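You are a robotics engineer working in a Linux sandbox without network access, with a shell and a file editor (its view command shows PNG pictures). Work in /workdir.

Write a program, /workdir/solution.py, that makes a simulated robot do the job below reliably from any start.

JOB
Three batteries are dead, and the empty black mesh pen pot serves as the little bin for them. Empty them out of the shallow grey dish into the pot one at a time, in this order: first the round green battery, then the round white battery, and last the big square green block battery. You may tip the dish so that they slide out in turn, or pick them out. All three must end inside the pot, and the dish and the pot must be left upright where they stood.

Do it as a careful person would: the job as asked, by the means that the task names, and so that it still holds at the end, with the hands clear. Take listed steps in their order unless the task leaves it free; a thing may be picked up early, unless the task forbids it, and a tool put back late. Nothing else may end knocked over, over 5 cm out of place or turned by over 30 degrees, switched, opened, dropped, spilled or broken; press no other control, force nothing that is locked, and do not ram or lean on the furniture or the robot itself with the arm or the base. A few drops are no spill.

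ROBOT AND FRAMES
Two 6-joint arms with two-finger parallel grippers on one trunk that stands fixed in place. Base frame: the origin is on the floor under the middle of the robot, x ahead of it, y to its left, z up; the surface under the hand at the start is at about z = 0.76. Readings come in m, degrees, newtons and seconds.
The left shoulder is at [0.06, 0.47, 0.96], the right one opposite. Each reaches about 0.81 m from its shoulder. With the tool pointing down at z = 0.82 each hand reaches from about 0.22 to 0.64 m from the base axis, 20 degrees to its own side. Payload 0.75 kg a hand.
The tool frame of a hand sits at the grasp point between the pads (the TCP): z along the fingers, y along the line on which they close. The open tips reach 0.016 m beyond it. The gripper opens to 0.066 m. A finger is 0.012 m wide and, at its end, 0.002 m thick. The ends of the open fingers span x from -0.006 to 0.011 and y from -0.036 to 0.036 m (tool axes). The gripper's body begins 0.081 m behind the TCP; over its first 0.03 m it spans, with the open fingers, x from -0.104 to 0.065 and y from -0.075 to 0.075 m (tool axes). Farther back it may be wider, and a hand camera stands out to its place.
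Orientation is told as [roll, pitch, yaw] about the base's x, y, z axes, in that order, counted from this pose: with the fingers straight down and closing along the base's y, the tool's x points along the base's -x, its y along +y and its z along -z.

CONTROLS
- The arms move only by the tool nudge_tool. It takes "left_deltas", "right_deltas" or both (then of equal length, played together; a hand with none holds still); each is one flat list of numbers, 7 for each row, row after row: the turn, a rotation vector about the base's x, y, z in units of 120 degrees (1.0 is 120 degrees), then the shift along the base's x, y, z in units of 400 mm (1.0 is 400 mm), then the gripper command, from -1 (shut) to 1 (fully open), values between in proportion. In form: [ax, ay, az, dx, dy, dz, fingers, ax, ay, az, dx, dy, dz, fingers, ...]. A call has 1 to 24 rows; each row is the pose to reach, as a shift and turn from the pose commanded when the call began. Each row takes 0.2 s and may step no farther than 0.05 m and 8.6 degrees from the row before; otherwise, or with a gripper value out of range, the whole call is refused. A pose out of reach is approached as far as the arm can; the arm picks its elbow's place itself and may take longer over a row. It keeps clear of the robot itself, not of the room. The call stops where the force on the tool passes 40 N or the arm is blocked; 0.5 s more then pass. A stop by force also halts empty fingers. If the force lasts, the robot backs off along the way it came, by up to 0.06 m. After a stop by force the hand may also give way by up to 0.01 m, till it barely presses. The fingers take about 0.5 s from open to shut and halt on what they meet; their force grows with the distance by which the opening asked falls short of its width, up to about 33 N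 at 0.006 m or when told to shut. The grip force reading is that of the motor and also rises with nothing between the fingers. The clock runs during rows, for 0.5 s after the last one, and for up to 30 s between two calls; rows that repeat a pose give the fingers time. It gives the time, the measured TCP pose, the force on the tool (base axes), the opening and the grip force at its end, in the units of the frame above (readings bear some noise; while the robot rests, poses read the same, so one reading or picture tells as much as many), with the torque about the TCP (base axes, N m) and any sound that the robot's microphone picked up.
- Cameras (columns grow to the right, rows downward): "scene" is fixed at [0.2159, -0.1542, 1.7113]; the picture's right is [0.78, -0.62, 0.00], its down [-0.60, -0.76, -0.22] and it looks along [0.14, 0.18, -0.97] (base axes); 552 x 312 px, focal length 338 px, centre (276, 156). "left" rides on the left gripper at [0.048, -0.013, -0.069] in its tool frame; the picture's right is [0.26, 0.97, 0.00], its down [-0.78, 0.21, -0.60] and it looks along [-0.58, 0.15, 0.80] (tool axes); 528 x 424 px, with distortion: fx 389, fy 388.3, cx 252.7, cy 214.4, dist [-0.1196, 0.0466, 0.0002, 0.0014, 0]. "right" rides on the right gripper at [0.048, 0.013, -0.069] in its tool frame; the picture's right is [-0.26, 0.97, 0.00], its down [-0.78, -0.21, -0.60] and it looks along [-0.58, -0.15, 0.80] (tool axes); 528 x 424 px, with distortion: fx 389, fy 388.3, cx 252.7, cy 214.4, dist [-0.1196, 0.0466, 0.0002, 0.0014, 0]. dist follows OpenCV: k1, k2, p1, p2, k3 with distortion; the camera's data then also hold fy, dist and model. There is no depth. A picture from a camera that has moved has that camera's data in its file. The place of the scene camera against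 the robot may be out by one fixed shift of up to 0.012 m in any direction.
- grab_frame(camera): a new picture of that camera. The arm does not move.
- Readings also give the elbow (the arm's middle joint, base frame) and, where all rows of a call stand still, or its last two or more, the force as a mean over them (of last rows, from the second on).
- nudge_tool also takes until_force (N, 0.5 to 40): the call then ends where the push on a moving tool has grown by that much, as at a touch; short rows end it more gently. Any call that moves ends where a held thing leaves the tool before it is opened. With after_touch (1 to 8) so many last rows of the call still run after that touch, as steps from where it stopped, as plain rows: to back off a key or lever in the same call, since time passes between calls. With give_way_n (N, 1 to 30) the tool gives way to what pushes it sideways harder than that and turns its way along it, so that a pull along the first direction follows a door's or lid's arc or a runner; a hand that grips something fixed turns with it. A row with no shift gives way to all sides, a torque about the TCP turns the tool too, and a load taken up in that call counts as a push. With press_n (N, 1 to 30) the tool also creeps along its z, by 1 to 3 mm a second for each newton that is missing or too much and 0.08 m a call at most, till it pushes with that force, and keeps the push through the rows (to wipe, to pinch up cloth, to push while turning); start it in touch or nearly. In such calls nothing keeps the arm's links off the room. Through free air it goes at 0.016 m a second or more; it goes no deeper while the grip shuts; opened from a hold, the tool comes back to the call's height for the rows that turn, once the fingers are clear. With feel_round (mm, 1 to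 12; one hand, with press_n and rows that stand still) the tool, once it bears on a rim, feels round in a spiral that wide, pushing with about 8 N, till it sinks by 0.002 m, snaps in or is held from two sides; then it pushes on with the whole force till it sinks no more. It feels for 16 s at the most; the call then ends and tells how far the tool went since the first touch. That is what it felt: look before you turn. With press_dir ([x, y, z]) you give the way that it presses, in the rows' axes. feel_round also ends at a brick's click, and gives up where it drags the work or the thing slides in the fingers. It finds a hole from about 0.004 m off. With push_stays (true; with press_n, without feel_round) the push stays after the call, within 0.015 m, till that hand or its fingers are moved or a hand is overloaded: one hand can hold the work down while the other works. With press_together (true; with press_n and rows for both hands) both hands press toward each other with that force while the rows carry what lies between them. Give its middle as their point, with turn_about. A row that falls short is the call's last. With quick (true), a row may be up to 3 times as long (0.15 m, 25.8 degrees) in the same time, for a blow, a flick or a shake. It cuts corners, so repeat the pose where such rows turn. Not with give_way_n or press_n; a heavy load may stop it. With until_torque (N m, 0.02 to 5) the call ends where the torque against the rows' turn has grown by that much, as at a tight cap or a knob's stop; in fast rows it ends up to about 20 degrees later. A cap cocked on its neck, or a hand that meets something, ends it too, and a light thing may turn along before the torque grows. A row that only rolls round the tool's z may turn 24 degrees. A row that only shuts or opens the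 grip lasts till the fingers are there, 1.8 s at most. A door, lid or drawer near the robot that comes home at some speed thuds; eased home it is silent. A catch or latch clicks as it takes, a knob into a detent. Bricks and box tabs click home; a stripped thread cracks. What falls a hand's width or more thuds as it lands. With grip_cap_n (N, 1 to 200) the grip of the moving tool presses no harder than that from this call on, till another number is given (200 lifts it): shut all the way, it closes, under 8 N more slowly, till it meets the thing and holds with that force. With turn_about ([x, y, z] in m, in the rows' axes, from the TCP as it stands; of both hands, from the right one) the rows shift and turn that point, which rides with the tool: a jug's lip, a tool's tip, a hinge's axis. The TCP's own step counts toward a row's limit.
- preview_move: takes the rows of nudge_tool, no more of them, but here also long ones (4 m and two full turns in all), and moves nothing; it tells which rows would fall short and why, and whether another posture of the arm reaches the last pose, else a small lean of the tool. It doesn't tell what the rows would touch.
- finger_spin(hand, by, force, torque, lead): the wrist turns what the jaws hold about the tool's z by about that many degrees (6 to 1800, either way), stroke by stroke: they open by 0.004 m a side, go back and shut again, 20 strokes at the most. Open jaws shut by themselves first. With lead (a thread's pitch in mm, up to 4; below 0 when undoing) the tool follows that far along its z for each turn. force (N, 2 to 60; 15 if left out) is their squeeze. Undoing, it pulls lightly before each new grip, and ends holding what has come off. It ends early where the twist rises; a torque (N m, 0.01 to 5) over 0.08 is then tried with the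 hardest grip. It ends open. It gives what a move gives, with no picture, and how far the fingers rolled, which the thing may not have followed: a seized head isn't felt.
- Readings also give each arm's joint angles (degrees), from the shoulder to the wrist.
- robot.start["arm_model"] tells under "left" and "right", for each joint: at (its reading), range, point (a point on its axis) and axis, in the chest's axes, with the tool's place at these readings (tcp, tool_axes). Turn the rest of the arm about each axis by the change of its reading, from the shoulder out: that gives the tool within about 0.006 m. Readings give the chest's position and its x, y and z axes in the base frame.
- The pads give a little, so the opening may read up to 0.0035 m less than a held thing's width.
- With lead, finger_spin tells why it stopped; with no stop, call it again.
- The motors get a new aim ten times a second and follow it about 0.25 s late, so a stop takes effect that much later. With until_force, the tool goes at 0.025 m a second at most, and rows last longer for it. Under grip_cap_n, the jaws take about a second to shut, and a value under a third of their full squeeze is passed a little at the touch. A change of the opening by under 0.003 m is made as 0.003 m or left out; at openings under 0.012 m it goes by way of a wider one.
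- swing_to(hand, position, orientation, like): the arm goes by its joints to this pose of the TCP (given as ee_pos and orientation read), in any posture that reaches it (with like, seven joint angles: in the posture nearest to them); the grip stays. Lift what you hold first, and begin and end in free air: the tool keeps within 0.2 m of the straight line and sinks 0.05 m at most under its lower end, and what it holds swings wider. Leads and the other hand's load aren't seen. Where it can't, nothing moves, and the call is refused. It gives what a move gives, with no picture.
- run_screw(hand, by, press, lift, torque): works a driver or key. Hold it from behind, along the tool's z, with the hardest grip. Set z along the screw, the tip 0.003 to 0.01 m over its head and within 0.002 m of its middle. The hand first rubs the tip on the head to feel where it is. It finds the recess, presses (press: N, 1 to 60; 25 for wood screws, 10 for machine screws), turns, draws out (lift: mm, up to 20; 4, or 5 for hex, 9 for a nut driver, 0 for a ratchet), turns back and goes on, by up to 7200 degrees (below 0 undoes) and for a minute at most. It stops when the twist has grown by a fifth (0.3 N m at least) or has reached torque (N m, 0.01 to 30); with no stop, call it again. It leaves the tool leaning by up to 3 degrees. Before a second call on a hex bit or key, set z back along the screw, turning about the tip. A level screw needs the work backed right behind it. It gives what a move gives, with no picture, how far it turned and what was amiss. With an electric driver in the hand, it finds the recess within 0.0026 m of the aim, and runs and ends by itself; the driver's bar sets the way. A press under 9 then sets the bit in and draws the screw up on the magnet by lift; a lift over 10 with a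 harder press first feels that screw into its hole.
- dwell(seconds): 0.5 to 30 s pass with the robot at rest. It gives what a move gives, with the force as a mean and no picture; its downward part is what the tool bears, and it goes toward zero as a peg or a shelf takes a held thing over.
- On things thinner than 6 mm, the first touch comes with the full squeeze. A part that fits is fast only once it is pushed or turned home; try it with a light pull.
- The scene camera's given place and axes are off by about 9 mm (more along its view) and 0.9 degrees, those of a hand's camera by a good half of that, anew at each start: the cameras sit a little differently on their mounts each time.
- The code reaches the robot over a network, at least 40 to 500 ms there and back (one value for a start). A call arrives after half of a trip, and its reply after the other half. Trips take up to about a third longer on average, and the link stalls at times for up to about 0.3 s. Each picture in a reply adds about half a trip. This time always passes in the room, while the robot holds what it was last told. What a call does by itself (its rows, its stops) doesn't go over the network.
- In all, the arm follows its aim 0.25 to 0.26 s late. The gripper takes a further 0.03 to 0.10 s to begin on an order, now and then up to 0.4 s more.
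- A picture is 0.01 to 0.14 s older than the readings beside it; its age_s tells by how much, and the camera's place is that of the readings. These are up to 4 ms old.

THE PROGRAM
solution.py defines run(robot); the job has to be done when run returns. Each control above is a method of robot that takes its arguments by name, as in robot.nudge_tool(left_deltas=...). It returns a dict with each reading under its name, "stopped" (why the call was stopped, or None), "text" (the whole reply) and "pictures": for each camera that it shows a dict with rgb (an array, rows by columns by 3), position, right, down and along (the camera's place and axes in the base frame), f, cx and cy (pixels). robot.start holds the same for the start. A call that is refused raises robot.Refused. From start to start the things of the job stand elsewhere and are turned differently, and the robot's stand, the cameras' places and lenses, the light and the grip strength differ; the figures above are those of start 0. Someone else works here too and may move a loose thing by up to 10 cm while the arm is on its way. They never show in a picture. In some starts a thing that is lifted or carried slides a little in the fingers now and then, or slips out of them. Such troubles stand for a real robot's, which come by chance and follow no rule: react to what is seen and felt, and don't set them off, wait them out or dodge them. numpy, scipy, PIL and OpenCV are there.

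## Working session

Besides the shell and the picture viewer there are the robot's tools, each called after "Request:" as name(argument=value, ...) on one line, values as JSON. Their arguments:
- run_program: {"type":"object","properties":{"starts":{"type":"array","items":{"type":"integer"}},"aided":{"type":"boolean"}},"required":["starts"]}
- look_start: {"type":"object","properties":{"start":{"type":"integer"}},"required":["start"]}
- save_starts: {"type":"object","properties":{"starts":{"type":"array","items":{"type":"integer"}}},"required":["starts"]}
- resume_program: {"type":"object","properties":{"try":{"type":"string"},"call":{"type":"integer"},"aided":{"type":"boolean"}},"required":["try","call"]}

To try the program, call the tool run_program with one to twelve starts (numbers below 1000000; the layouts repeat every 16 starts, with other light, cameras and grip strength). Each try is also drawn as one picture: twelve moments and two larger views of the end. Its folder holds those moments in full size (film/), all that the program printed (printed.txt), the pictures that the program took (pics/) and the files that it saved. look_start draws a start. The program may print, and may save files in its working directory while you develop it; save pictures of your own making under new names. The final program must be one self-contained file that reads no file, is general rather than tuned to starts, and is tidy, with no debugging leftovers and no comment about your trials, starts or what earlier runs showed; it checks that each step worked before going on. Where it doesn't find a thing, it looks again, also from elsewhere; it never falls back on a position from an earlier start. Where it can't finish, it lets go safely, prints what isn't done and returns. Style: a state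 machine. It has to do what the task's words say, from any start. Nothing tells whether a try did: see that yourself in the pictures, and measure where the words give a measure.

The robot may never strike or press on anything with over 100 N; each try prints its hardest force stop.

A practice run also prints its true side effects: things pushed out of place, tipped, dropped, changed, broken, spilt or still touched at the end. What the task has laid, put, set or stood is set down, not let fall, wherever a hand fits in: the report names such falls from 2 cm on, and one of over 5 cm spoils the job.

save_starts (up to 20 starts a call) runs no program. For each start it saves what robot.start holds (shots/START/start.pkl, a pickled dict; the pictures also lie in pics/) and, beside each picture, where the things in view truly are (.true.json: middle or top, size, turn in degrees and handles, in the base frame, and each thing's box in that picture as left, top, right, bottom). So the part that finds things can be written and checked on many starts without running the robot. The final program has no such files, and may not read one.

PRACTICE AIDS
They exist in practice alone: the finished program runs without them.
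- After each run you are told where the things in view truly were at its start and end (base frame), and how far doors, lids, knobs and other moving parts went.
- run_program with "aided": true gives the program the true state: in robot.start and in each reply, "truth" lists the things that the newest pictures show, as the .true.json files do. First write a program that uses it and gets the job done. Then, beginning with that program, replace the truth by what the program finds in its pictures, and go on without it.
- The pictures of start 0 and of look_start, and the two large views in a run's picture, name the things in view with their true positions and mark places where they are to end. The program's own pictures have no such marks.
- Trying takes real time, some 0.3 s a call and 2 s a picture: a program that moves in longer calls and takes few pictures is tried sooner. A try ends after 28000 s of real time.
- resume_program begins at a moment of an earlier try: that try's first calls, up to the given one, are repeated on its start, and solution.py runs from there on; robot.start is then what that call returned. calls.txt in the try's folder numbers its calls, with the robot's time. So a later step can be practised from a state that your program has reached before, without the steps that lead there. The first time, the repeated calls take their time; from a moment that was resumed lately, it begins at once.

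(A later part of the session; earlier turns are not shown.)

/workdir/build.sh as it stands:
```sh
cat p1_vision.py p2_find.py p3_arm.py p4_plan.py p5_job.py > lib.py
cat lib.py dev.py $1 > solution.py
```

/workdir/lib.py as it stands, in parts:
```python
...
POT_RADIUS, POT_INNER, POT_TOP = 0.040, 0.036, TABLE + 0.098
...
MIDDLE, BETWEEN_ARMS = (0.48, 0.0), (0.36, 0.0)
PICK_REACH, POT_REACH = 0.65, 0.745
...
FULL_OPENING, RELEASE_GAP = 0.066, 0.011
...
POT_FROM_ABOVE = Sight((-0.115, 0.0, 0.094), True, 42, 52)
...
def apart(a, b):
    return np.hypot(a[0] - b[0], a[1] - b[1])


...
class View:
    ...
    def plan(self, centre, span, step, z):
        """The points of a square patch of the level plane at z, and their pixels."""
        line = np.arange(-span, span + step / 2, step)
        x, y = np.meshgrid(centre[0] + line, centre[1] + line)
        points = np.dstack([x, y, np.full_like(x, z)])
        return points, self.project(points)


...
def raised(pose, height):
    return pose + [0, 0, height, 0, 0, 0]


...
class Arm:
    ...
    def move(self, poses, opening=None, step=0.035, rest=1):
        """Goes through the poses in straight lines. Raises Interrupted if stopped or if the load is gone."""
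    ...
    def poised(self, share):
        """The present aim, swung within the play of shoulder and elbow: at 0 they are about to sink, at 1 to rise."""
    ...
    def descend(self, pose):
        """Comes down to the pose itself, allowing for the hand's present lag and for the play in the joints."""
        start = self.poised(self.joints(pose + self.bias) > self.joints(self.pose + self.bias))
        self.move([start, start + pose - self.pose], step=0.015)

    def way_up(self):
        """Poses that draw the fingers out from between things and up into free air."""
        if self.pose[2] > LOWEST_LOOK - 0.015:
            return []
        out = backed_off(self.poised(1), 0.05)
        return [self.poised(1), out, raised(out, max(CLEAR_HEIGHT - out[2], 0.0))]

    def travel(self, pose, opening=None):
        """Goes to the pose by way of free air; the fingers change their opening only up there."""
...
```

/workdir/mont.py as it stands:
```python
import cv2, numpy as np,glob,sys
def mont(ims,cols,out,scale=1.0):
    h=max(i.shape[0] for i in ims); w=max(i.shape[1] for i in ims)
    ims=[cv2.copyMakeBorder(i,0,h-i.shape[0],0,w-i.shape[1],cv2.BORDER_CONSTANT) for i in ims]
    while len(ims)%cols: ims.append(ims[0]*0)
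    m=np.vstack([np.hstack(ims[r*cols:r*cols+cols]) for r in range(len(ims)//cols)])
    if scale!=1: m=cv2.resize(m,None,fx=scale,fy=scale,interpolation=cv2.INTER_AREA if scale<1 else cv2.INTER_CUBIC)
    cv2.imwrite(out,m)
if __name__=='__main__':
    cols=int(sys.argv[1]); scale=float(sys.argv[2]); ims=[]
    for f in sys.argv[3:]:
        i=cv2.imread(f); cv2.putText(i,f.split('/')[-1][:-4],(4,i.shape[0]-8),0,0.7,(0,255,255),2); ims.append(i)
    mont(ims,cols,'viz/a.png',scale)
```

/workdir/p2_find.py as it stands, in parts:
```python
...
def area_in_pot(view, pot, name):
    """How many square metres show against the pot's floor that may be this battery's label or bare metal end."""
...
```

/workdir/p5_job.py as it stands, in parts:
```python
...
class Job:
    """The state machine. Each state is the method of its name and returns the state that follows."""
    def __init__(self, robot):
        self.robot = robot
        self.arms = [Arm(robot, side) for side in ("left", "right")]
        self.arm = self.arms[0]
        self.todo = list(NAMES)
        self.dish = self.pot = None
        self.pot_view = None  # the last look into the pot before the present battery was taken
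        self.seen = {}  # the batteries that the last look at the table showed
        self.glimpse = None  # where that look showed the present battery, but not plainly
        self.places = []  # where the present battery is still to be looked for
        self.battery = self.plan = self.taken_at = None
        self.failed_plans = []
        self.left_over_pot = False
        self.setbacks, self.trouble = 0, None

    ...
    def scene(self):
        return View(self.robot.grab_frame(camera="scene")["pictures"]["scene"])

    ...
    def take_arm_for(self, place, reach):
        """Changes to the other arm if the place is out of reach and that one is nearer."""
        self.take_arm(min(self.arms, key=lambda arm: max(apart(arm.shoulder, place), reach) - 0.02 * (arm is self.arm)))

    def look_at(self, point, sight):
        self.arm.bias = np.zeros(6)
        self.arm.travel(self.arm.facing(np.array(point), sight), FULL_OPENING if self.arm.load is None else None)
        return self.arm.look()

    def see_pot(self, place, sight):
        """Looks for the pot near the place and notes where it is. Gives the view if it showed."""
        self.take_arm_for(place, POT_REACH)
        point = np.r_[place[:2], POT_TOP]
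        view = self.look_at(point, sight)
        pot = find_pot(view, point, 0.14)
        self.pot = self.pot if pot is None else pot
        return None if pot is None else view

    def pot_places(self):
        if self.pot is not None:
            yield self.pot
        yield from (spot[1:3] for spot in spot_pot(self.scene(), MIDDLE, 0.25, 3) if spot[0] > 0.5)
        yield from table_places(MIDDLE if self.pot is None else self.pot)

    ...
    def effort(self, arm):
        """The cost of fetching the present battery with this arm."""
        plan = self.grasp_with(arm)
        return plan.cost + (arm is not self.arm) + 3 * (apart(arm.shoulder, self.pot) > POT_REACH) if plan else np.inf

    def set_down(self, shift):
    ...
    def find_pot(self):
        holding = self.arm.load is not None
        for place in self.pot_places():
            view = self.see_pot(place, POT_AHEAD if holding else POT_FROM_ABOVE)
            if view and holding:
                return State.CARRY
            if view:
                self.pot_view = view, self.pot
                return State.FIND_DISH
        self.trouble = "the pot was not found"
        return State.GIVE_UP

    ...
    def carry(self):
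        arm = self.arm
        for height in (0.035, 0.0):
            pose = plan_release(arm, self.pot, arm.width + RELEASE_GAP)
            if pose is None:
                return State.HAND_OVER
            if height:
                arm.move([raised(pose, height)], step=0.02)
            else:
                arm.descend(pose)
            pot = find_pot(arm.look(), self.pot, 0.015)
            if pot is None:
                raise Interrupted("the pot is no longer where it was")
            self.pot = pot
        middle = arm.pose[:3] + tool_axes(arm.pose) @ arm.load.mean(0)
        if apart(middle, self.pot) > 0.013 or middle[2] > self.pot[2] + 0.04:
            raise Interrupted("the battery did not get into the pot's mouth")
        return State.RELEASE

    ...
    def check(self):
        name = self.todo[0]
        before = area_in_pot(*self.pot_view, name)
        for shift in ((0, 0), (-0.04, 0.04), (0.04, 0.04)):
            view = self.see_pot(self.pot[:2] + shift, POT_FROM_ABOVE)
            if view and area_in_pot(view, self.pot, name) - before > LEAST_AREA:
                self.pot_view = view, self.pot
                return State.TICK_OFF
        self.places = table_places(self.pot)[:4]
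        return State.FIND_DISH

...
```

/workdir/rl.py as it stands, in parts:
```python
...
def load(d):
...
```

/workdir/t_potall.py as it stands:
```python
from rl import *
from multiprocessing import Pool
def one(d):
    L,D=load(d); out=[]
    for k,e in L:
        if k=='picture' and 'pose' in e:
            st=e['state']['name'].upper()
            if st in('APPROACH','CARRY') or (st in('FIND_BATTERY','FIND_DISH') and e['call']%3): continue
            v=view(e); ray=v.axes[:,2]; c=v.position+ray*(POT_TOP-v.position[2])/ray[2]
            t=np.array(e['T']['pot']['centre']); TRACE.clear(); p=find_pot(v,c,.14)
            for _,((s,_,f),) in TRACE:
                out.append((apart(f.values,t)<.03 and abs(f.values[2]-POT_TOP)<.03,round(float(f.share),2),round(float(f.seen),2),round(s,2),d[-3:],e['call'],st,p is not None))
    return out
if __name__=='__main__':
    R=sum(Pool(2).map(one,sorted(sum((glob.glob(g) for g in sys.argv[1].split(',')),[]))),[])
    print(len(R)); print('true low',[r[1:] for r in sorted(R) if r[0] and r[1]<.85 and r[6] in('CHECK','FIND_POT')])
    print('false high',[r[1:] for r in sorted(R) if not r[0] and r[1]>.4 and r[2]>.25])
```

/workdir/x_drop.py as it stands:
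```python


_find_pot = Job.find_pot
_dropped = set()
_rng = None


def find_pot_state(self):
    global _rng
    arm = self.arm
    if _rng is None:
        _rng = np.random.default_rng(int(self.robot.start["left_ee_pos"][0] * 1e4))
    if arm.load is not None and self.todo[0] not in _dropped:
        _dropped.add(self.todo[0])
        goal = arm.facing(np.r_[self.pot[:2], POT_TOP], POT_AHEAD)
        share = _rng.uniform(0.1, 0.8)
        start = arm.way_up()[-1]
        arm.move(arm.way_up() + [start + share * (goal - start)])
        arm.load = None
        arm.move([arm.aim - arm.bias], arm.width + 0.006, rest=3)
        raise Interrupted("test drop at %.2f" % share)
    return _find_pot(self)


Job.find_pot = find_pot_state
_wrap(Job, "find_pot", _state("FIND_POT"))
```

```bash
cd /workdir; python3 - <<'E'
s=open('p5_job.py').read()
s=s.replace('''        self.take_arm_for(place, POT_REACH)
        point =''','''        point =''')
s=s.replace('''        for place in self.pot_places():
''','''        for place in self.pot_places():
            self.take_arm_for(place, POT_REACH)
''')
s=s.replace('''        before = area_in_pot(*self.pot_view, name)
''','''        before = area_in_pot(*self.pot_view, name)
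        self.take_arm_for(self.pot, POT_REACH)
''')
s=s.replace('''        return plan.cost + (arm is not self.arm) + 3 * (apart(arm.shoulder, self.pot) > POT_REACH) if plan else np.inf
''','''        misses_pot = arm is self.short_arm or apart(arm.shoulder, self.pot) > POT_REACH
        return plan.cost + (arm is not self.arm) + 3 * misses_pot if plan else np.inf
''')
s=s.replace('''        self.left_over_pot = False
        self.setbacks, self.trouble''','''        self.short_arm = None  # an arm that turned out not to reach the pot
        self.left_over_pot = False  # whether the present battery left the fingers over the pot's mouth
        self.setbacks, self.trouble''')
s=s.replace('''        arm = self.arm
        view = self.look_at([*BETWEEN_ARMS''','''        arm = self.short_arm = self.arm
        view = self.look_at([*BETWEEN_ARMS''')
open('p5_job.py','w').write(s)
E
sed -i -E 's/(^|[^._a-z])find_(battery|dish|pot)\((view|arm\.look|v,)/\1locate_\2(\3/g; s/(^|[^._a-z])plan_grasp\(arm/\1best_grasp(arm/g; s/plan_release\(/release_pose(/g' p2_find.py p4_plan.py p5_job.py t_surv.py t_stand.py t_one.py t_potall.py
grep -n "locate_\|best_grasp\|release_pose\|def find_\|def plan_" p?_*.py | cut -c1-110
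cat > x_far.py <<'E'


_grasp = Job.grasp
_moved_pot = []


def grasp_state(self):
    state = _grasp(self)
    if not _moved_pot:
        _moved_pot.append(1)
        left, right = self.arms
        left.move(left.way_up())
        left.travel(left.home)
        self.arm = right
        self.see_pot(self.pot, POT_FROM_ABOVE)
        pot = self.pot.copy()
        grip = np.r_[pot[0], pot[1] - 0.038, POT_TOP - 0.004, 0, 0, 0]
        right.travel(raised(grip, 0.08), 0.04)
        right.descend(grip)
        right.move([right.poised(0.8)], 0.0, rest=4)
        reach = apart(left.shoulder, pot)
        away = (pot[:2] - left.shoulder[:2]) / reach * min(0.1, 0.81 - reach)
        right.move([raised(grip, 0.012), raised(grip, 0.012) + np.r_[away, 0, 0, 0, 0]], step=0.01)
        right.descend(grip + np.r_[away, 0, 0, 0, 0])
        right.move([right.poised(0.5)], 0.04, rest=4)
        right.move([raised(right.pose, 0.1)])
        right.travel(right.home, FULL_OPENING)
        self.arm = left
    return state


Job.grasp = grasp_state
E
sh build.sh x_far.py; python3 -c "import solution"; python3 - <<'E'
import json,glob,numpy as np
for i in range(16):
    T={t['name']:t for t in json.load(open(glob.glob(f'/workdir/shots/{i}/pics/*scene.true.json')[0]))} if 0 else None
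    f=glob.glob(f'/workdir/shots/{i}/pics/*scene*.true.json')[0]; J=json.load(open(f)); J=J if isinstance(J,list) else J.get('things',J)
    T={t['name']:t for t in J}
    p=T.get('pen pot',{}).get('centre'); d=T.get('battery dish',{}).get('centre')
    print(i,p and (p[:2],round(np.hypot(p[0]-.06,p[1]-.47),2)),d and (d[:2],round(np.hypot(d[0]-.06,d[1]+.47),2)))
E
```

```text
p2_find.py:246:def locate_battery(view, name, centre, span, floor, doubt, like=None):
p2_find.py:263:def locate_dish(view, centre, span, pivot):
p2_find.py:271:def locate_pot(view, centre, span):
p4_plan.py:43:def best_grasp(arm, battery, balls, failed):
p4_plan.py:87:def release_pose(arm, pot, opening):
p5_job.py:80:        pot = locate_pot(view, point, 0.14)
p5_job.py:93:        dish = locate_dish(view, place, 0.12, self.arm.pose[:3])
p5_job.py:99:        found = [locate_battery(view, name, place, 0.12, floor, doubt) for name in self.todo]
p5_job.py:107:        return best_grasp(arm, battery, obstacles(self.dish, self.pot, others), self.failed_plan
p5_job.py:133:    def find_pot(self):
p5_job.py:146:    def find_dish(self):
p5_job.py:157:    def find_battery(self):
p5_job.py:171:    def plan_grasp(self):
p5_job.py:189:            battery = locate_battery(arm.look(), name, place, span, place[2] - half[2], 0.004, s
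p5_job.py:214:            pose = release_pose(arm, self.pot, arm.width + RELEASE_GAP)
p5_job.py:221:            pot = locate_pot(arm.look(), self.pot, 0.015)
0 ([0.386, -0.158], np.float64(0.71)) ([0.47, 0.15], np.float64(0.74))
1 ([0.389, -0.049], np.float64(0.61)) ([0.42, 0.099], np.float64(0.67))
2 ([0.357, -0.097], np.float64(0.64)) ([0.47, 0.05], np.float64(0.66))
3 ([0.404, -0.116], np.float64(0.68)) ([0.47, 0.05], np.float64(0.66))
4 ([0.357, -0.103], np.float64(0.65)) ([0.47, 0.05], np.float64(0.66))
5 ([0.369, -0.118], np.float64(0.66)) ([0.47, 0.15], np.float64(0.74))
6 ([0.326, -0.145], np.float64(0.67)) ([0.42, 0.1], np.float64(0.67))
7 ([0.356, -0.197], np.float64(0.73)) ([0.42, 0.1], np.float64(0.67))
8 ([0.365, -0.136], np.float64(0.68)) ([0.42, 0.1], np.float64(0.67))
9 ([0.358, -0.114], np.float64(0.66)) ([0.47, 0.05], np.float64(0.66))
10 ([0.38, -0.157], np.float64(0.7)) ([0.42, 0.1], np.float64(0.67))
11 ([0.339, -0.191], np.float64(0.72)) ([0.42, 0.099], np.float64(0.67))
12 ([0.368, -0.082], np.float64(0.63)) ([0.47, 0.1], np.float64(0.7))
13 ([0.366, -0.135], np.float64(0.68)) ([0.42, 0.1], np.float64(0.67))
14 ([0.478, -0.099], np.float64(0.71)) ([0.47, 0.05], np.float64(0.66))
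15 ([0.445, -0.095], np.float64(0.68)) ([0.47, 0.05], np.float64(0.66))
```

Request:
run_program(starts=[151,158,160], aided=true)

```text
start 151: the program ran to its end; ended at 278 s after 159 calls; force stops 0; side effects: pen pot was pushed out of place; picture: runs/013_start151/film.png
truly, at the start (base frame, m): green rechargeable battery middle [0.419, 0.14, 0.77], turned -90.0 degrees; pen pot middle [0.356, -0.197, 0.809], turned -97.0 degrees; white rechargeable battery middle [0.419, 0.103, 0.77], turned -90.0 degrees; block battery middle [0.42, 0.062, 0.787], turned -90.0 degrees; marker pen middle [0.515, -0.1, 0.769], turned -82.0 degrees; battery dish middle [0.42, 0.1, 0.766], turned -90.0 degrees; usb stick middle [0.52, 0.06, 0.764], turned -70.0 degrees; battery charger middle [0.67, -0.04, 0.773], turned -90.0 degrees; gamepad charging plate middle [0.64, -0.27, 0.766], turned -90.0 degrees
truly, at the end (base frame, m): green rechargeable battery middle [0.376, -0.25, 0.771], turned -56.0 degrees; pen pot middle [0.387, -0.266, 0.809], turned -102.0 degrees; white rechargeable battery middle [0.391, -0.256, 0.771], turned 122.0 degrees; block battery middle [0.388, -0.28, 0.796], turned -100.0 degrees; mug middle [0.53, -0.48, 0.807], turned -120.0 degrees; puzzle game disc middle [0.552, 0.432, 0.764], turned -84.0 degrees
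truly, parts that move: racing game case lid turns from 0 (shut) to 115 (open) degrees: 115 at the start, 115 to 115 on the way, 115 at the end; puzzle game case lid turns from 0 (shut) to 115 (open) degrees: 108 at the start, 108 to 108 on the way, 108 at the end; microphone talk button slides from 0 (shut) to 1 (open) mm: -0 at the start, -0 to -0 on the way, -0 at the end
Setback: the pot is out of this arm's reach.
The round green battery is in the pot.
Setback: the pot is out of this arm's reach.
The round white battery is in the pot.
The green block battery is in the pot.

start 158: the program ran to its end; ended at 217 s after 118 calls; force stops 0; side effects: pen pot was pushed out of place; picture: runs/013_start158/film.png
truly, at the start (base frame, m): green rechargeable battery middle [0.469, 0.09, 0.77], turned -90.0 degrees; pen pot middle [0.478, -0.099, 0.809], turned -75.0 degrees; white rechargeable battery middle [0.469, 0.053, 0.77], turned -90.0 degrees; block battery middle [0.486, 0.015, 0.787], turned 141.0 degrees; battery dish middle [0.47, 0.05, 0.766], turned -90.0 degrees; usb stick middle [0.57, 0.01, 0.764], turned -70.0 degrees; racing game disc middle [0.61, 0.235, 0.764], turned -113.0 degrees; racing game case middle [0.614, 0.235, 0.764], turned -93.0 degrees; marker pen middle [0.565, -0.15, 0.769], turned -82.0 degrees; racing game case lid middle [0.709, 0.23, 0.83], turned to 115.0 degrees (shut 0.0, open 115.0)
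truly, at the end (base frame, m): green rechargeable battery middle [0.532, -0.176, 0.771], turned -5.0 degrees; pen pot middle [0.518, -0.175, 0.809], turned -57.0 degrees; white rechargeable battery middle [0.5, -0.176, 0.771], turned 4.0 degrees; block battery middle [0.525, -0.186, 0.786], turned -41.0 degrees
truly, parts that move: racing game case lid turns from 0 (shut) to 115 (open) degrees: 115 at the start, 115 to 115 on the way, 115 at the end; puzzle game case lid turns from 0 (shut) to 115 (open) degrees: 108 at the start, 108 to 108 on the way, 108 at the end; microphone talk button slides from 0 (shut) to 1 (open) mm: -0 at the start, -0 to -0 on the way, -0 at the end
Setback: the pot is out of this arm's reach.
The round green battery is in the pot.
The round white battery is in the pot.
The green block battery is in the pot.

start 160: the program ran to its end; ended at 375 s after 194 calls; force stops 0; side effects: pen pot was pushed out of place; picture: runs/013_start160/film.png
truly, at the start (base frame, m): green rechargeable battery middle [0.469, 0.19, 0.77], turned -90.0 degrees; pen pot middle [0.386, -0.158, 0.809], turned -106.0 degrees; white rechargeable battery middle [0.469, 0.153, 0.77], turned -90.0 degrees; block battery middle [0.47, 0.112, 0.787], turned -90.0 degrees; battery dish middle [0.47, 0.15, 0.766], turned -90.0 degrees; marker pen middle [0.565, -0.05, 0.769], turned -82.0 degrees; usb stick middle [0.57, 0.11, 0.764], turned -70.0 degrees
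truly, at the end (base frame, m): green rechargeable battery middle [0.416, -0.232, 0.771], turned 141.0 degrees; pen pot middle [0.431, -0.245, 0.809], turned -108.0 degrees; white rechargeable battery middle [0.432, -0.235, 0.771], turned -39.0 degrees; block battery middle [0.427, -0.256, 0.784], turned -109.0 degrees; mug middle [0.58, -0.43, 0.807], turned -120.0 degrees
truly, parts that move: racing game case lid turns from 0 (shut) to 115 (open) degrees: 115 at the start, 115 to 115 on the way, 115 at the end; puzzle game case lid turns from 0 (shut) to 115 (open) degrees: 108 at the start, 108 to 108 on the way, 108 at the end
Setback: the pot is out of this arm's reach.
The round green battery is in the pot.
Setback: the battery slipped out of the fingers.
Setback: the battery slipped out of the fingers.
The round white battery is in the pot.
Setback: the pot is out of this arm's reach.
The green block battery is in the pot.
```

```bash
cd /workdir; python3 ana.py 'runs/013_start160' 55 135 | cut -c1-230; python3 ana.py 'runs/013_start15*' | grep -E "APPROACH|==" | cut -c1-150
```

```text
== runs/013_start160
  55 desc miss [-0.7 -0.8 -1.8 -0.2 -0.8  0.4] Fz 4.1 
  56 pic green 0.50/1.00/0.89 
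  57 desc miss [-0.5  3.   4.6  0.4  0.7 -0.5] Fz 4.6 
  58 pic green 0.50/1.00/0.88 
  59 desc miss [ 1.2 -0.8 -0.6  0.1 -0.2 -0. ] Fz 6.4 
59 APPROACH right -> GRASP  cost 0.33 open 28 axes [180.   5. -21.] half [25.4  7.2  7.2] at [306.8  90.9 764.8 182. ]
  63 pic pot 0.33/0.37/1.00 
  65 pic pot 0.40/0.54/1.00 
  66 desc miss [-0.   1.9  1.1  0.   0.1  0.2] Fz 7.0 
  67 pic pot 0.37/0.46/1.00 area 0 
  71 pic pot 0.66/1.00/1.00 area 532  [green->[0.416, -0.23, 0.771] 141 105] [pot->[0.431, -0.242, 0.809] -107 0]
  74 pic dish 0.68/0.98/0.97 white 0.50/1.00/0.92 block 0.75/1.00/1.00 
  78 pic white 0.50/0.65/1.00 
  79 desc miss [ 0.6  1.5 -0.3 -0.1  0.1 -0.1] Fz 5.6 
  80 pic white 0.50/1.00/0.92 
  81 desc miss [-2.  -0.1  0.5 -0.1  0.2 -0.3] Fz 4.8 
  82 pic white 0.50/1.00/0.92 
  83 desc miss [ 0.6 -1.6  0.8  0.6 -0.3  0.1] Fz 5.2 
83 APPROACH left -> GRASP  cost 0.22 open 28 axes [-0.  0. 28.] half [25.4  7.2  7.2] at [476.7 151.6 771.5 176.7]
  85 move Interrupted('the battery slipped out of the fingers') [ 461.  148.  896.   28.    1. -183.] stopped in row 6 (left hand): the held thing left the tool; the commanded pose is now the measured one
85 FIND_POT left -> None Interrupted('the battery slipped out of the fingers') 
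  88 pic dish 0.75/1.00/0.93 white 0.50/1.00/0.65 block 0.73/1.00/0.98  [white->[0.468, 0.134, 0.77] 94 126]
  91 pic white 0.50/0.49/0.94 
  92 desc miss [ 0.4  0.3  0.6 -0.1 -0.1  0.1] Fz 5.4 
  93 pic white 0.50/1.00/0.83  [block->[0.478, 0.112, 0.787] -96 3]
  94 desc miss [ 0.8  0.5 -0.9  0.   0.1  0.2] Fz 4.5 
  95 pic white 0.50/1.00/0.85 
  96 desc miss [ 0.6  1.  -1.  -0.2  0.2  0.1] Fz 5.8 
96 APPROACH left -> GRASP  cost 0.44 open 36 axes [-0.  0. 35.] half [25.4  7.2  7.2] at [477.3 131.7 774.9 180.8]
  98 move Interrupted('the battery slipped out of the fingers') [ 456.   83.  932.   33.   -5. -187.] stopped in row 9 (left hand): the held thing left the tool; the commanded pose is now the measured one
98 FIND_POT left -> None Interrupted('the battery slipped out of the fingers') 
  101 pic dish 0.80/1.00/0.92 white 0.50/0.72/0.30 block 0.70/1.00/0.97 
  103 pic dish 0.72/0.87/0.93 white 0.50/1.00/0.29 block 0.82/1.00/0.97  [white->[0.369, 0.114, 0.767] -101 14]
  105 pic dish 0.72/0.92/0.92 white 0.50/1.00/0.27 block 0.76/0.91/1.00 
  107 pic dish 0.82/1.00/0.92 white 0.50/1.00/0.27 block 0.77/1.00/1.00 
  109 pic dish 0.23/0.79/0.38 white 0.50/1.00/0.33 block 0.36/0.38/0.87 
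  111 pic dish 0.36/0.42/1.00 white 0.50/0.44/0.37 block 0.17/0.20/0.00 
  113 pic dish 0.16/0.30/0.31 white 0.50/0.67/0.34 block 0.46/0.68/0.83 
  115 pic dish 0.27/1.00/0.21 white 0.50/1.00/0.98 block 0.00/0.00/0.00 
  118 pic pot 0.61/1.00/1.00 
  120 pic dish 0.61/0.81/0.81 white 0.50/1.00/0.92 block 0.71/1.00/0.97 
  123 pic white 0.50/1.00/0.77 
  124 desc miss [-1.3 -1.7  0.3  0.1 -0.2  0.3] Fz 3.7 
  125 pic white 0.50/1.00/0.80 
  126 desc miss [ 0.4 -0.1 -1.2 -0.1  0.1  0. ] Fz 4.1 
  127 pic white 0.50/1.00/0.89 
  128 desc miss [ 0.1  0.8  2.6 -0.1  0.3  0.1] Fz 5.0 
  129 desc miss [ 0.1  0.2 -0.2  0.1 -0.  -0.1] Fz 7.4 
129 APPROACH right -> GRASP  cost 0.69 open 66 axes [-90.  -0. -28.] half [25.4  7.2  7.2] at [369.4 116.2 769.8 170.8]
  132 pic pot 0.35/0.46/1.00 
  134 pic pot 0.50/0.70/1.00 
  135 desc miss [ 0.2 -1.2 -1.6 -0.   0.2 -0. ] Fz 6.4 
== runs/013_start151
16 APPROACH left -> GRASP  cost 0.15 open 28 axes [180.   0.   0.] half [25.4  7.2  7.2] at [418.5 136.9 769.6 179.3]
69 APPROACH right -> GRASP  cost 0.33 open 28 axes [180.   5. -21.] half [25.4  7.2  7.2] at [316.8  87.4 762.6 179.9]
95 APPROACH left -> GRASP  cost 0.20 open 28 axes [-0.  0. 28.] half [25.4  7.2  7.2] at [415.8 103.4 768.3 180.1]
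126 APPROACH right -> GRASP  cost 0.02 open 36 axes [180.   0.   0.] half [25.4  7.2  7.2] at [393.6 -63.1 765.3 181.1]
147 APPROACH right -> GRASP  cost 0.18 open 39 axes [180.   0.  35.] half [13.1  8.7 22.8] at [423.1  56.1 789.   90.8]
== runs/013_start158
16 APPROACH left -> GRASP  cost 0.17 open 22 axes [180.   0. -14.] half [25.4  7.2  7.2] at [469.6  93.1 768.6 183.7]
61 APPROACH right -> GRASP  cost 0.03 open 36 axes [180.   0.   0.] half [25.4  7.2  7.2] at [359.1 -63.1 764.2 174.7]
83 APPROACH right -> GRASP  cost 0.89 open 19 axes [180.  15. -35.] half [25.4  7.2  7.2] at [474.1  45.5 765.9 174.1]
105 APPROACH right -> GRASP  cost 0.25 open 48 axes [-90.  -0. -28.] half [13.1  8.7 22.8] at [489.7   9.7 785.4 134.4]
```

View /workdir/runs/013_start160/film.png

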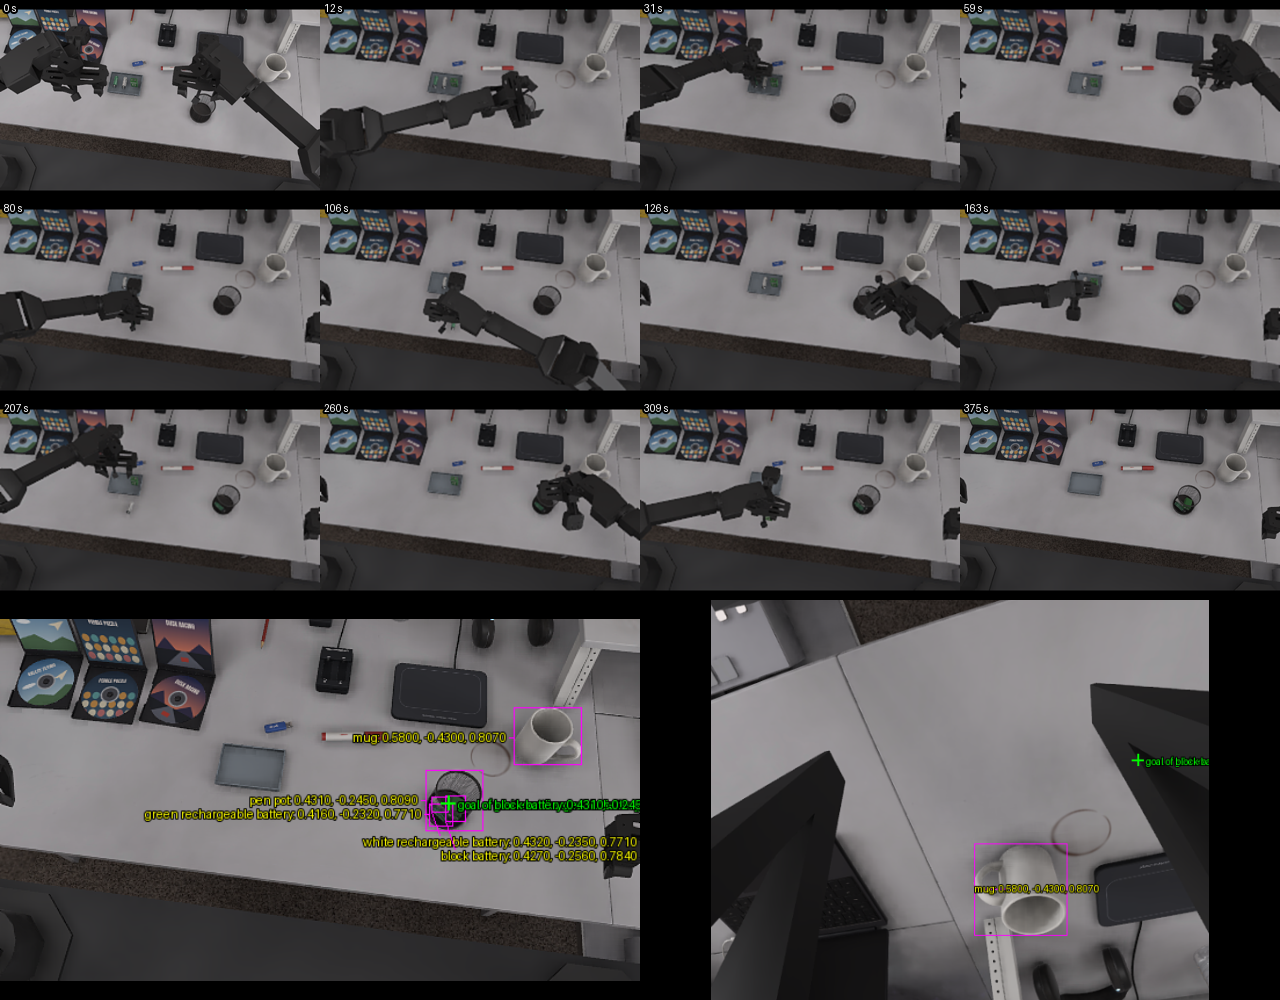

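```bash
cd /workdir; python3 - <<'E'
from rl import *
for d in sorted(glob.glob('runs/013*')):
    L,D=load(d); prev=None; out=[]
    for k,e in L:
        if k=='move': prev=e
        if k=='state' and e['name']=='GRASP': out.append((prev['call'],prev['side'][0],round(prev['width']*1e3,1),prev['reading'][prev['side']+'_gripper_force']))
    print(d,out)
E
python3 show.py 160:82,95,103,115
```

```text
runs/013_start151 [(17, 'l', 12.7, 33.2), (70, 'r', 12.6, 33.3), (96, 'l', 12.6, 32.8), (127, 'r', 12.7, 32.3), (148, 'r', 16.3, 33.1)]
runs/013_start158 [(17, 'l', 12.8, 23.7), (62, 'r', 12.8, 24.3), (84, 'r', 12.8, 23.8), (106, 'r', 25.6, 24.1)]
runs/013_start160 [(17, 'l', 12.9, 26.7), (60, 'r', 12.6, 26.6), (84, 'l', 12.9, 27.3), (97, 'l', 12.6, 27.1), (130, 'r', 49.0, 27.0), (154, 'l', 25.5, 27.0), (182, 'r', 16.6, 26.9)]
```

View /workdir/viz/a.png

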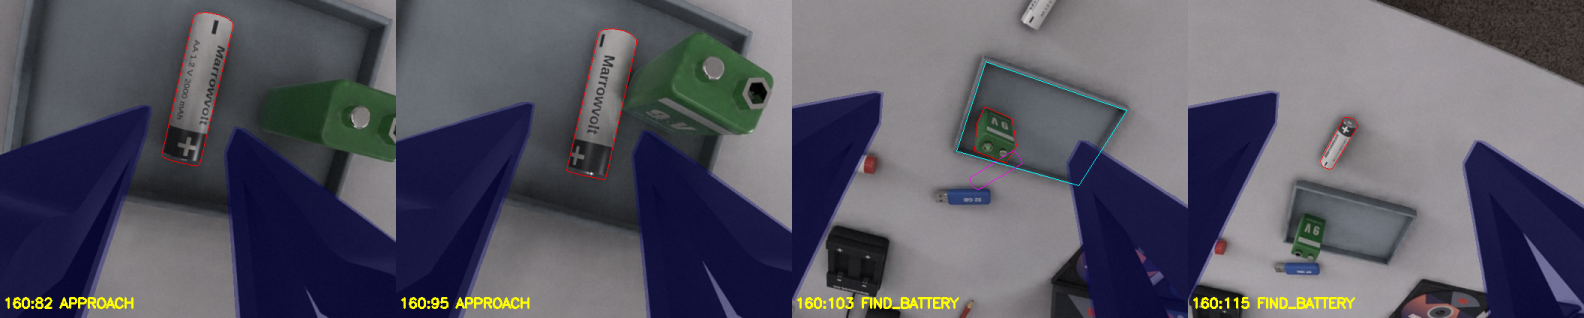

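```bash
cd /workdir; sh build.sh x_drop.py; python3 -c "import solution"
```

```text
(no output)
```

Request:
run_program(starts=[145,147,150,153,155,157], aided=true)

```text
start 145: the program ran to its end; ended at 182 s after 126 calls; force stops 0; side effects: none; picture: runs/014_start145/film.png
truly, at the start (base frame, m): green rechargeable battery middle [0.419, 0.142, 0.77], turned -90.0 degrees; pen pot middle [0.389, -0.049, 0.809], turned 108.0 degrees; white rechargeable battery middle [0.419, 0.105, 0.77], turned -90.0 degrees; block battery middle [0.412, 0.047, 0.787], turned 177.0 degrees; battery dish middle [0.42, 0.099, 0.766], turned -90.0 degrees; marker pen middle [0.515, -0.1, 0.769], turned -82.0 degrees; usb stick middle [0.52, 0.06, 0.764], turned -70.0 degrees; racing game disc middle [0.56, 0.285, 0.764], turned -113.0 degrees; racing game case middle [0.564, 0.285, 0.764], turned -93.0 degrees
truly, at the end (base frame, m): green rechargeable battery middle [0.375, -0.04, 0.771], turned -46.0 degrees; pen pot middle [0.387, -0.049, 0.809], turned 108.0 degrees; white rechargeable battery middle [0.405, -0.054, 0.771], turned 162.0 degrees; block battery middle [0.39, -0.055, 0.781], turned 145.0 degrees; mug middle [0.53, -0.48, 0.807], turned -120.0 degrees
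truly, parts that move: racing game case lid turns from 0 (shut) to 115 (open) degrees: 115 at the start, 115 to 115 on the way, 115 at the end; puzzle game case lid turns from 0 (shut) to 115 (open) degrees: 108 at the start, 108 to 108 on the way, 108 at the end; microphone talk button slides from 0 (shut) to 1 (open) mm: -0 at the start, -0 to -0 on the way, -0 at the end
Setback: test drop at 0.25.
The round green battery is in the pot.
Setback: test drop at 0.67.
The round white battery is in the pot.
Setback: test drop at 0.40.
The green block battery is in the pot.

start 147: the program ran to its end; ended at 399 s after 247 calls; force stops 0; side effects: none; picture: runs/014_start147/film.png
truly, at the start (base frame, m): green rechargeable battery middle [0.469, 0.09, 0.77], turned -90.0 degrees; pen pot middle [0.404, -0.116, 0.809], turned -134.0 degrees; white rechargeable battery middle [0.469, 0.053, 0.77], turned -90.0 degrees; block battery middle [0.484, 0.009, 0.787], turned -153.0 degrees; battery dish middle [0.47, 0.05, 0.766], turned -90.0 degrees; marker pen middle [0.565, -0.15, 0.769], turned -82.0 degrees; usb stick middle [0.57, 0.01, 0.764], turned -70.0 degrees; racing game disc middle [0.61, 0.235, 0.764], turned -113.0 degrees; racing game case middle [0.614, 0.235, 0.764], turned -93.0 degrees
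truly, at the end (base frame, m): green rechargeable battery middle [0.401, -0.115, 0.771], turned 119.0 degrees; pen pot middle [0.407, -0.114, 0.809], turned -134.0 degrees; white rechargeable battery middle [0.426, -0.06, 0.785], turned 106.0 degrees; block battery middle [0.483, 0.021, 0.787], turned -156.0 degrees
truly, parts that move: racing game case lid turns from 0 (shut) to 115 (open) degrees: 115 at the start, 115 to 115 on the way, 115 at the end; puzzle game case lid turns from 0 (shut) to 115 (open) degrees: 108 at the start, 108 to 108 on the way, 108 at the end; microphone talk button slides from 0 (shut) to 1 (open) mm: -0 at the start, -0 to -0 on the way, -0 at the end
Setback: test drop at 0.71.
The round green battery is in the pot.
Setback: test drop at 0.76.
Setback: the round white battery is no longer where it was.
Setback: the round white battery is no longer where it was.
Setback: the round white battery is no longer where it was.
Setback: the round white battery is no longer where it was.
Setback: the round white battery is no longer where it was.
Setback: the round white battery is no longer where it was.
Setback: the round white battery is no longer where it was.
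Setback: the round white battery is no longer where it was.
Setback: the round white battery is no longer where it was.
Setback: the round white battery is no longer where it was.
Not done, because the round white battery is no longer where it was: round white battery, green block battery.

start 150: the program ran to its end; ended at 220 s after 123 calls; force stops 0; side effects: none; picture: runs/014_start150/film.png
truly, at the start (base frame, m): green rechargeable battery middle [0.419, 0.14, 0.77], turned -90.0 degrees; pen pot middle [0.326, -0.145, 0.809], turned -171.0 degrees; white rechargeable battery middle [0.419, 0.103, 0.77], turned -90.0 degrees; block battery middle [0.446, 0.07, 0.787], turned -150.0 degrees; battery dish middle [0.42, 0.1, 0.766], turned -90.0 degrees; usb stick middle [0.52, 0.06, 0.764], turned -70.0 degrees; marker pen middle [0.515, -0.1, 0.769], turned -82.0 degrees; racing game disc middle [0.56, 0.285, 0.764], turned -113.0 degrees; racing game case middle [0.564, 0.285, 0.764], turned -93.0 degrees; racing game case lid middle [0.659, 0.28, 0.83], turned to 115.0 degrees (shut 0.0, open 115.0)
truly, at the end (base frame, m): green rechargeable battery middle [0.316, -0.159, 0.771], turned -120.0 degrees; pen pot middle [0.326, -0.143, 0.809], turned -172.0 degrees; white rechargeable battery middle [0.338, -0.138, 0.771], turned 18.0 degrees; block battery middle [0.333, -0.128, 0.791], turned 25.0 degrees; mug middle [0.53, -0.48, 0.807], turned -120.0 degrees; puzzle game disc middle [0.552, 0.432, 0.764], turned -84.0 degrees
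truly, parts that move: racing game case lid turns from 0 (shut) to 115 (open) degrees: 115 at the start, 115 to 115 on the way, 115 at the end; puzzle game case lid turns from 0 (shut) to 115 (open) degrees: 108 at the start, 108 to 108 on the way, 108 at the end; microphone talk button slides from 0 (shut) to 1 (open) mm: -0 at the start, -0 to -0 on the way, -0 at the end
Setback: test drop at 0.39.
Setback: the battery slipped out of the fingers.
The round green battery is in the pot.
Setback: test drop at 0.18.
The round white battery is in the pot.
Setback: test drop at 0.10.
The green block battery is in the pot.

start 153: the program ran to its end; ended at 226 s after 147 calls; force stops 0; side effects: none; picture: runs/014_start153/film.png
truly, at the start (base frame, m): green rechargeable battery middle [0.469, 0.09, 0.77], turned -90.0 degrees; pen pot middle [0.358, -0.114, 0.809], turned -45.0 degrees; white rechargeable battery middle [0.469, 0.053, 0.77], turned -90.0 degrees; block battery middle [0.47, 0.012, 0.787], turned -90.0 degrees; battery dish middle [0.47, 0.05, 0.766], turned -90.0 degrees; usb stick middle [0.57, 0.01, 0.764], turned -70.0 degrees; racing game disc middle [0.61, 0.235, 0.764], turned -113.0 degrees; marker pen middle [0.565, -0.15, 0.769], turned -82.0 degrees; racing game case middle [0.614, 0.235, 0.764], turned -93.0 degrees
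truly, at the end (base frame, m): green rechargeable battery middle [0.347, -0.132, 0.771], turned 49.0 degrees; pen pot middle [0.359, -0.118, 0.809], turned -45.0 degrees; white rechargeable battery middle [0.374, -0.114, 0.771], turned 28.0 degrees; block battery middle [0.356, -0.122, 0.781], turned -148.0 degrees
truly, parts that move: racing game case lid turns from 0 (shut) to 115 (open) degrees: 115 at the start, 115 to 115 on the way, 115 at the end; puzzle game case lid turns from 0 (shut) to 115 (open) degrees: 108 at the start, 108 to 108 on the way, 108 at the end; microphone talk button slides from 0 (shut) to 1 (open) mm: -0 at the start, -0 to -0 on the way, -0 at the end
Setback: test drop at 0.30.
Setback: the fingers did not close on the battery.
The round green battery is in the pot.
Setback: test drop at 0.78.
The round white battery is in the pot.
Setback: test drop at 0.54.
The green block battery is in the pot.

start 155: the program ran to its end; ended at 249 s after 181 calls; force stops 0; side effects: marker was pushed out of place; picture: runs/014_start155/film.png
truly, at the start (base frame, m): green rechargeable battery middle [0.419, 0.142, 0.77], turned -90.0 degrees; pen pot middle [0.339, -0.191, 0.809], turned 86.0 degrees; white rechargeable battery middle [0.419, 0.105, 0.77], turned -90.0 degrees; block battery middle [0.451, 0.052, 0.787], turned 88.0 degrees; battery dish middle [0.42, 0.099, 0.766], turned -90.0 degrees; usb stick middle [0.52, 0.06, 0.764], turned -70.0 degrees; marker pen middle [0.515, -0.1, 0.769], turned -82.0 degrees; racing game disc middle [0.56, 0.285, 0.764], turned -113.0 degrees; racing game case middle [0.564, 0.285, 0.764], turned -93.0 degrees; racing game case lid middle [0.659, 0.28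, 0.83], turned to 115.0 degrees (shut 0.0, open 115.0)
truly, at the end (base frame, m): green rechargeable battery middle [0.322, -0.193, 0.771], turned -178.0 degrees; pen pot middle [0.339, -0.193, 0.809], turned 86.0 degrees; white rechargeable battery middle [0.356, -0.195, 0.771], turned 174.0 degrees; block battery middle [0.581, 0.02, 0.769], turned 87.0 degrees; mug middle [0.53, -0.48, 0.807], turned -120.0 degrees
truly, parts that move: racing game case lid turns from 0 (shut) to 115 (open) degrees: 115 at the start, 115 to 115 on the way, 115 at the end; puzzle game case lid turns from 0 (shut) to 115 (open) degrees: 108 at the start, 108 to 108 on the way, 108 at the end; microphone talk button slides from 0 (shut) to 1 (open) mm: -0 at the start, -0 to -0 on the way, -0 at the end
Setback: test drop at 0.47.
The round green battery is in the pot.
Setback: test drop at 0.35.
Setback: the battery slipped out of the fingers.
The round white battery is in the pot.
Setback: test drop at 0.32.
Setback: the fingers cannot get at the green block battery.
Setback: the fingers cannot get at the green block battery.
Setback: the fingers cannot get at the green block battery.
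Setback: the fingers cannot get at the green block battery.
Setback: the fingers cannot get at the green block battery.
Setback: the fingers cannot get at the green block battery.
Setback: the fingers cannot get at the green block battery.
Setback: the fingers cannot get at the green block battery.
Setback: the fingers cannot get at the green block battery.
Setback: the fingers cannot get at the green block battery.
Not done, because the fingers cannot get at the green block battery: green block battery.

start 157: the program ran to its end; ended at 167 s after 122 calls; force stops 0; side effects: none; picture: runs/014_start157/film.png
truly, at the start (base frame, m): green rechargeable battery middle [0.419, 0.14, 0.77], turned -90.0 degrees; pen pot middle [0.366, -0.135, 0.809], turned 179.0 degrees; white rechargeable battery middle [0.419, 0.103, 0.77], turned -90.0 degrees; block battery middle [0.445, 0.059, 0.787], turned -120.0 degrees; battery dish middle [0.42, 0.1, 0.766], turned -90.0 degrees; racing game disc middle [0.56, 0.285, 0.764], turned -113.0 degrees; usb stick middle [0.52, 0.06, 0.764], turned -70.0 degrees; racing game case middle [0.564, 0.285, 0.764], turned -93.0 degrees; racing game case lid middle [0.659, 0.28, 0.83], turned to 115.0 degrees (shut 0.0, open 115.0); marker pen middle [0.515, -0.1, 0.769], turned -82.0 degrees; puzzle game disc middle [0.552, 0.432, 0.764], turned -84.0 degrees; puzzle game case middle [0.556, 0.432, 0.764], turned -89.0 degrees; puzzle game case lid middle [0.643, 0.434, 0.833], turned to 108.0 degrees (shut 0.0, open 115.0)
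truly, at the end (base frame, m): green rechargeable battery middle [0.383, -0.129, 0.771], turned -161.0 degrees; pen pot middle [0.365, -0.135, 0.809], turned 179.0 degrees; white rechargeable battery middle [0.348, -0.138, 0.771], turned -168.0 degrees; block battery middle [0.37, -0.143, 0.791], turned -9.0 degrees; mug middle [0.53, -0.48, 0.807], turned -120.0 degrees
truly, parts that move: racing game case lid turns from 0 (shut) to 115 (open) degrees: 115 at the start, 115 to 115 on the way, 115 at the end; puzzle game case lid turns from 0 (shut) to 115 (open) degrees: 108 at the start, 108 to 108 on the way, 108 at the end; microphone talk button slides from 0 (shut) to 1 (open) mm: -0 at the start, -0 to -0 on the way, -0 at the end
Setback: test drop at 0.59.
The round green battery is in the pot.
Setback: test drop at 0.76.
The round white battery is in the pot.
Setback: test drop at 0.18.
The green block battery is in the pot.
```

```bash
cd /workdir; python3 ana.py 'runs/014_start147' 60 105 | cut -c1-190 | grep -v "desc miss"; python3 ana.py 'runs/014_start155' 95 150 | cut -c1-190 | grep -v "desc miss"; python3 ana.py 'runs/014_start153' 19 45 | cut -c1-190
```

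```text
== runs/014_start147
  60 pic dish 0.52/0.77/0.86 white 0.50/1.00/0.87 block 0.32/0.51/1.00 
  63 pic white 0.50/0.97/0.86 
  65 pic white 0.50/0.97/0.94 
  67 pic white 0.50/1.00/0.91 area 3 
68 APPROACH left -> GRASP  cost 0.08 open 36 axes [180.   0. -14.] half [25.4  7.2  7.2] at [469.5  68.5 772.1 180.1]
71 FIND_POT left -> None Interrupted('test drop at 0.76') 
  73 pic pot 0.47/1.00/1.00 area 5  [white->[0.426, -0.06, 0.785] 106 90] [block->[0.483, 0.021, 0.787] -156 0] [dish->[0.471, 0.068, 0.766] -93 0]
  75 pic pot 0.43/0.76/0.76 area 6 
  77 pic pot 0.51/1.00/0.99 area 7 
  79 pic dish 0.67/0.93/0.85 white 0.50/1.00/0.28 block 0.61/1.00/0.98 
  82 pic dish 0.13/0.39/0.00 white 0.50/0.40/0.55 block 0.09/0.00/0.00 
  84 pic dish 0.24/0.16/0.84 white 0.50/0.43/0.52 block 0.43/0.55/0.74 
  86 pic dish 0.14/0.00/0.00 white 0.50/1.00/0.50 block 0.19/0.00/0.00 
  88 pic dish 0.23/0.42/0.61 white 0.50/0.51/0.33 block 0.00/0.00/0.00 
  90 pic dish 0.14/0.00/0.00 white 0.00/0.60/0.00 block 0.21/0.12/0.00 
  92 pic dish 0.59/0.79/0.89 white 0.50/1.00/0.69 block 0.72/1.00/0.88 
  95 pic pot 0.48/1.00/1.00 
  97 pic dish 0.38/0.55/0.87 white 0.50/1.00/0.76 block 0.78/1.00/1.00 
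  100 pic white 0.50/0.27/0.53 
100 APPROACH left -> None Interrupted('the round white battery is no longer where it was') cost 0.23 open 36 axes [90.  0. 35.] half [ 7.2  7.2 25.4] at [425.  -63.7 788.3  -0.4]
  103 pic dish 0.62/0.86/0.84 white 0.50/1.00/0.27 block 0.36/0.70/1.00 
  105 pic dish 0.62/0.82/0.81 white 0.50/1.00/0.37 block 0.62/1.00/0.90 
== runs/014_start155
  95 pic pot 0.37/0.45/1.00 area 0 
  99 pic pot 0.57/1.00/1.00 area 477  [green->[0.322, -0.193, 0.771] -178 138] [white->[0.356, -0.195, 0.771] 174 148]
  101 pic dish 0.55/0.75/0.90 block 0.78/1.00/1.00 
  104 pic block 0.83/1.00/0.98 
  106 pic block 0.81/0.85/1.00 
  108 pic block 0.88/1.00/0.99 
109 APPROACH left -> GRASP  cost 0.04 open 48 axes [-90.   0. -14.] half [13.1  8.7 22.8] at [452.6  61.9 786.9  84.9]
112 FIND_POT left -> None Interrupted('test drop at 0.32') 
  114 pic dish 0.67/0.83/0.97 block 0.59/1.00/0.80  [block->[0.581, 0.02, 0.769] 87 90]
114 PLAN_GRASP left -> None Interrupted('the fingers cannot get at the green block battery') 
  116 pic dish 0.69/0.88/0.91 block 0.00/0.00/0.00 
  118 pic dish 0.80/0.96/0.89 block 0.08/0.00/0.00 
  120 pic dish 0.68/0.95/0.92 block 0.17/0.00/0.00 
  122 pic dish 0.55/0.66/1.00 block 0.38/0.53/0.84 
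  124 pic dish 0.13/0.02/0.00 block 0.63/1.00/0.93 
124 PLAN_GRASP left -> None Interrupted('the fingers cannot get at the green block battery') 
  126 pic dish 0.69/0.87/0.89 block 0.08/0.00/0.00 
  128 pic dish 0.30/0.35/1.00 block 0.60/1.00/0.86 
128 PLAN_GRASP left -> None Interrupted('the fingers cannot get at the green block battery') 
  130 pic dish 0.69/0.92/0.91 block 0.00/0.00/0.00 
  132 pic dish 0.51/0.66/0.99 block 0.61/1.00/0.67 
132 PLAN_GRASP left -> None Interrupted('the fingers cannot get at the green block battery') 
  134 pic dish 0.68/0.85/0.92 block 0.08/0.00/0.00 
  136 pic dish 0.64/0.87/0.90 block 0.00/0.00/0.00 
  138 pic dish 0.68/0.89/0.90 block 0.08/0.00/0.00 
  140 pic dish 0.49/0.63/0.98 block 0.62/1.00/0.72 
140 PLAN_GRASP left -> None Interrupted('the fingers cannot get at the green block battery') 
  142 pic dish 0.69/0.87/0.91 block 0.10/0.00/0.00 
  144 pic dish 0.61/0.77/0.89 block 0.00/0.00/0.00 
  146 pic dish 0.68/0.92/0.91 block 0.18/0.00/0.00 
  148 pic dish 0.46/0.61/0.98 block 0.60/1.00/0.79 
148 PLAN_GRASP left -> None Interrupted('the fingers cannot get at the green block battery') 
  150 pic dish 0.67/0.93/0.92 block 0.08/0.00/0.00 
== runs/014_start153
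19 FIND_POT left -> None Interrupted('test drop at 0.30') 
  21 pic dish 0.56/0.87/0.92 green 0.50/1.00/0.67 white 0.50/1.00/0.88 block 0.55/0.80/0.92  [green->[0.441, 0.021, 0.776] -90 50] [block->[0.47, 0.005, 0.787] -90 0] [dish->[0.47, 0.043, 0.
  24 pic green 0.50/0.81/0.64 
  25 desc miss [-0.7  1.4 -0.7  0.3  0.2  0.1] Fz 3.9 
  26 pic green 0.50/0.64/0.58 
  27 desc miss [ 3.   1.6  0.3  0.1 -0.2  0.2] Fz 4.7 
  28 pic green 0.50/0.75/0.55 
  29 desc miss [-3.4 -3.8  0.2 -0.1 -0.4 -0.2] Fz 3.4 
29 APPROACH left -> GRASP  cost 0.65 open 19 axes [180. -15. -14.] half [25.4  7.2  7.2] at [455.   20.9 777.2 194.5]
31 GRASP left -> None Interrupted('the fingers did not close on the battery') 
  34 pic dish 0.66/0.90/0.96 green 0.50/1.00/0.71 white 0.50/1.00/0.79 block 0.56/0.66/0.83  [green->[0.463, 0.009, 0.77] -82 35] [white->[0.477, 0.047, 0.77] -94 73] [block->[0.482, -0.013,
  37 pic green 0.50/0.63/0.96 
  38 desc miss [-2.4 -2.5 -0.2 -0.2  0.  -0.5] Fz 3.3 
  39 pic green 0.50/0.84/0.81 
  40 desc miss [ 2.1  2.4  1.1  0.1 -0.3  0.4] Fz 4.8 
  41 pic green 0.50/0.92/0.77 
  42 desc miss [-1.3 -1.1 -0.4  0.2 -0.1 -0.1] Fz 2.8 
42 APPROACH left -> GRASP  cost 0.79 open 19 axes [-0. 15.  7.] half [25.4  7.2  7.2] at [471.8   5.7 771.4 186. ]
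  45 pic pot 0.46/0.55/1.00 
```

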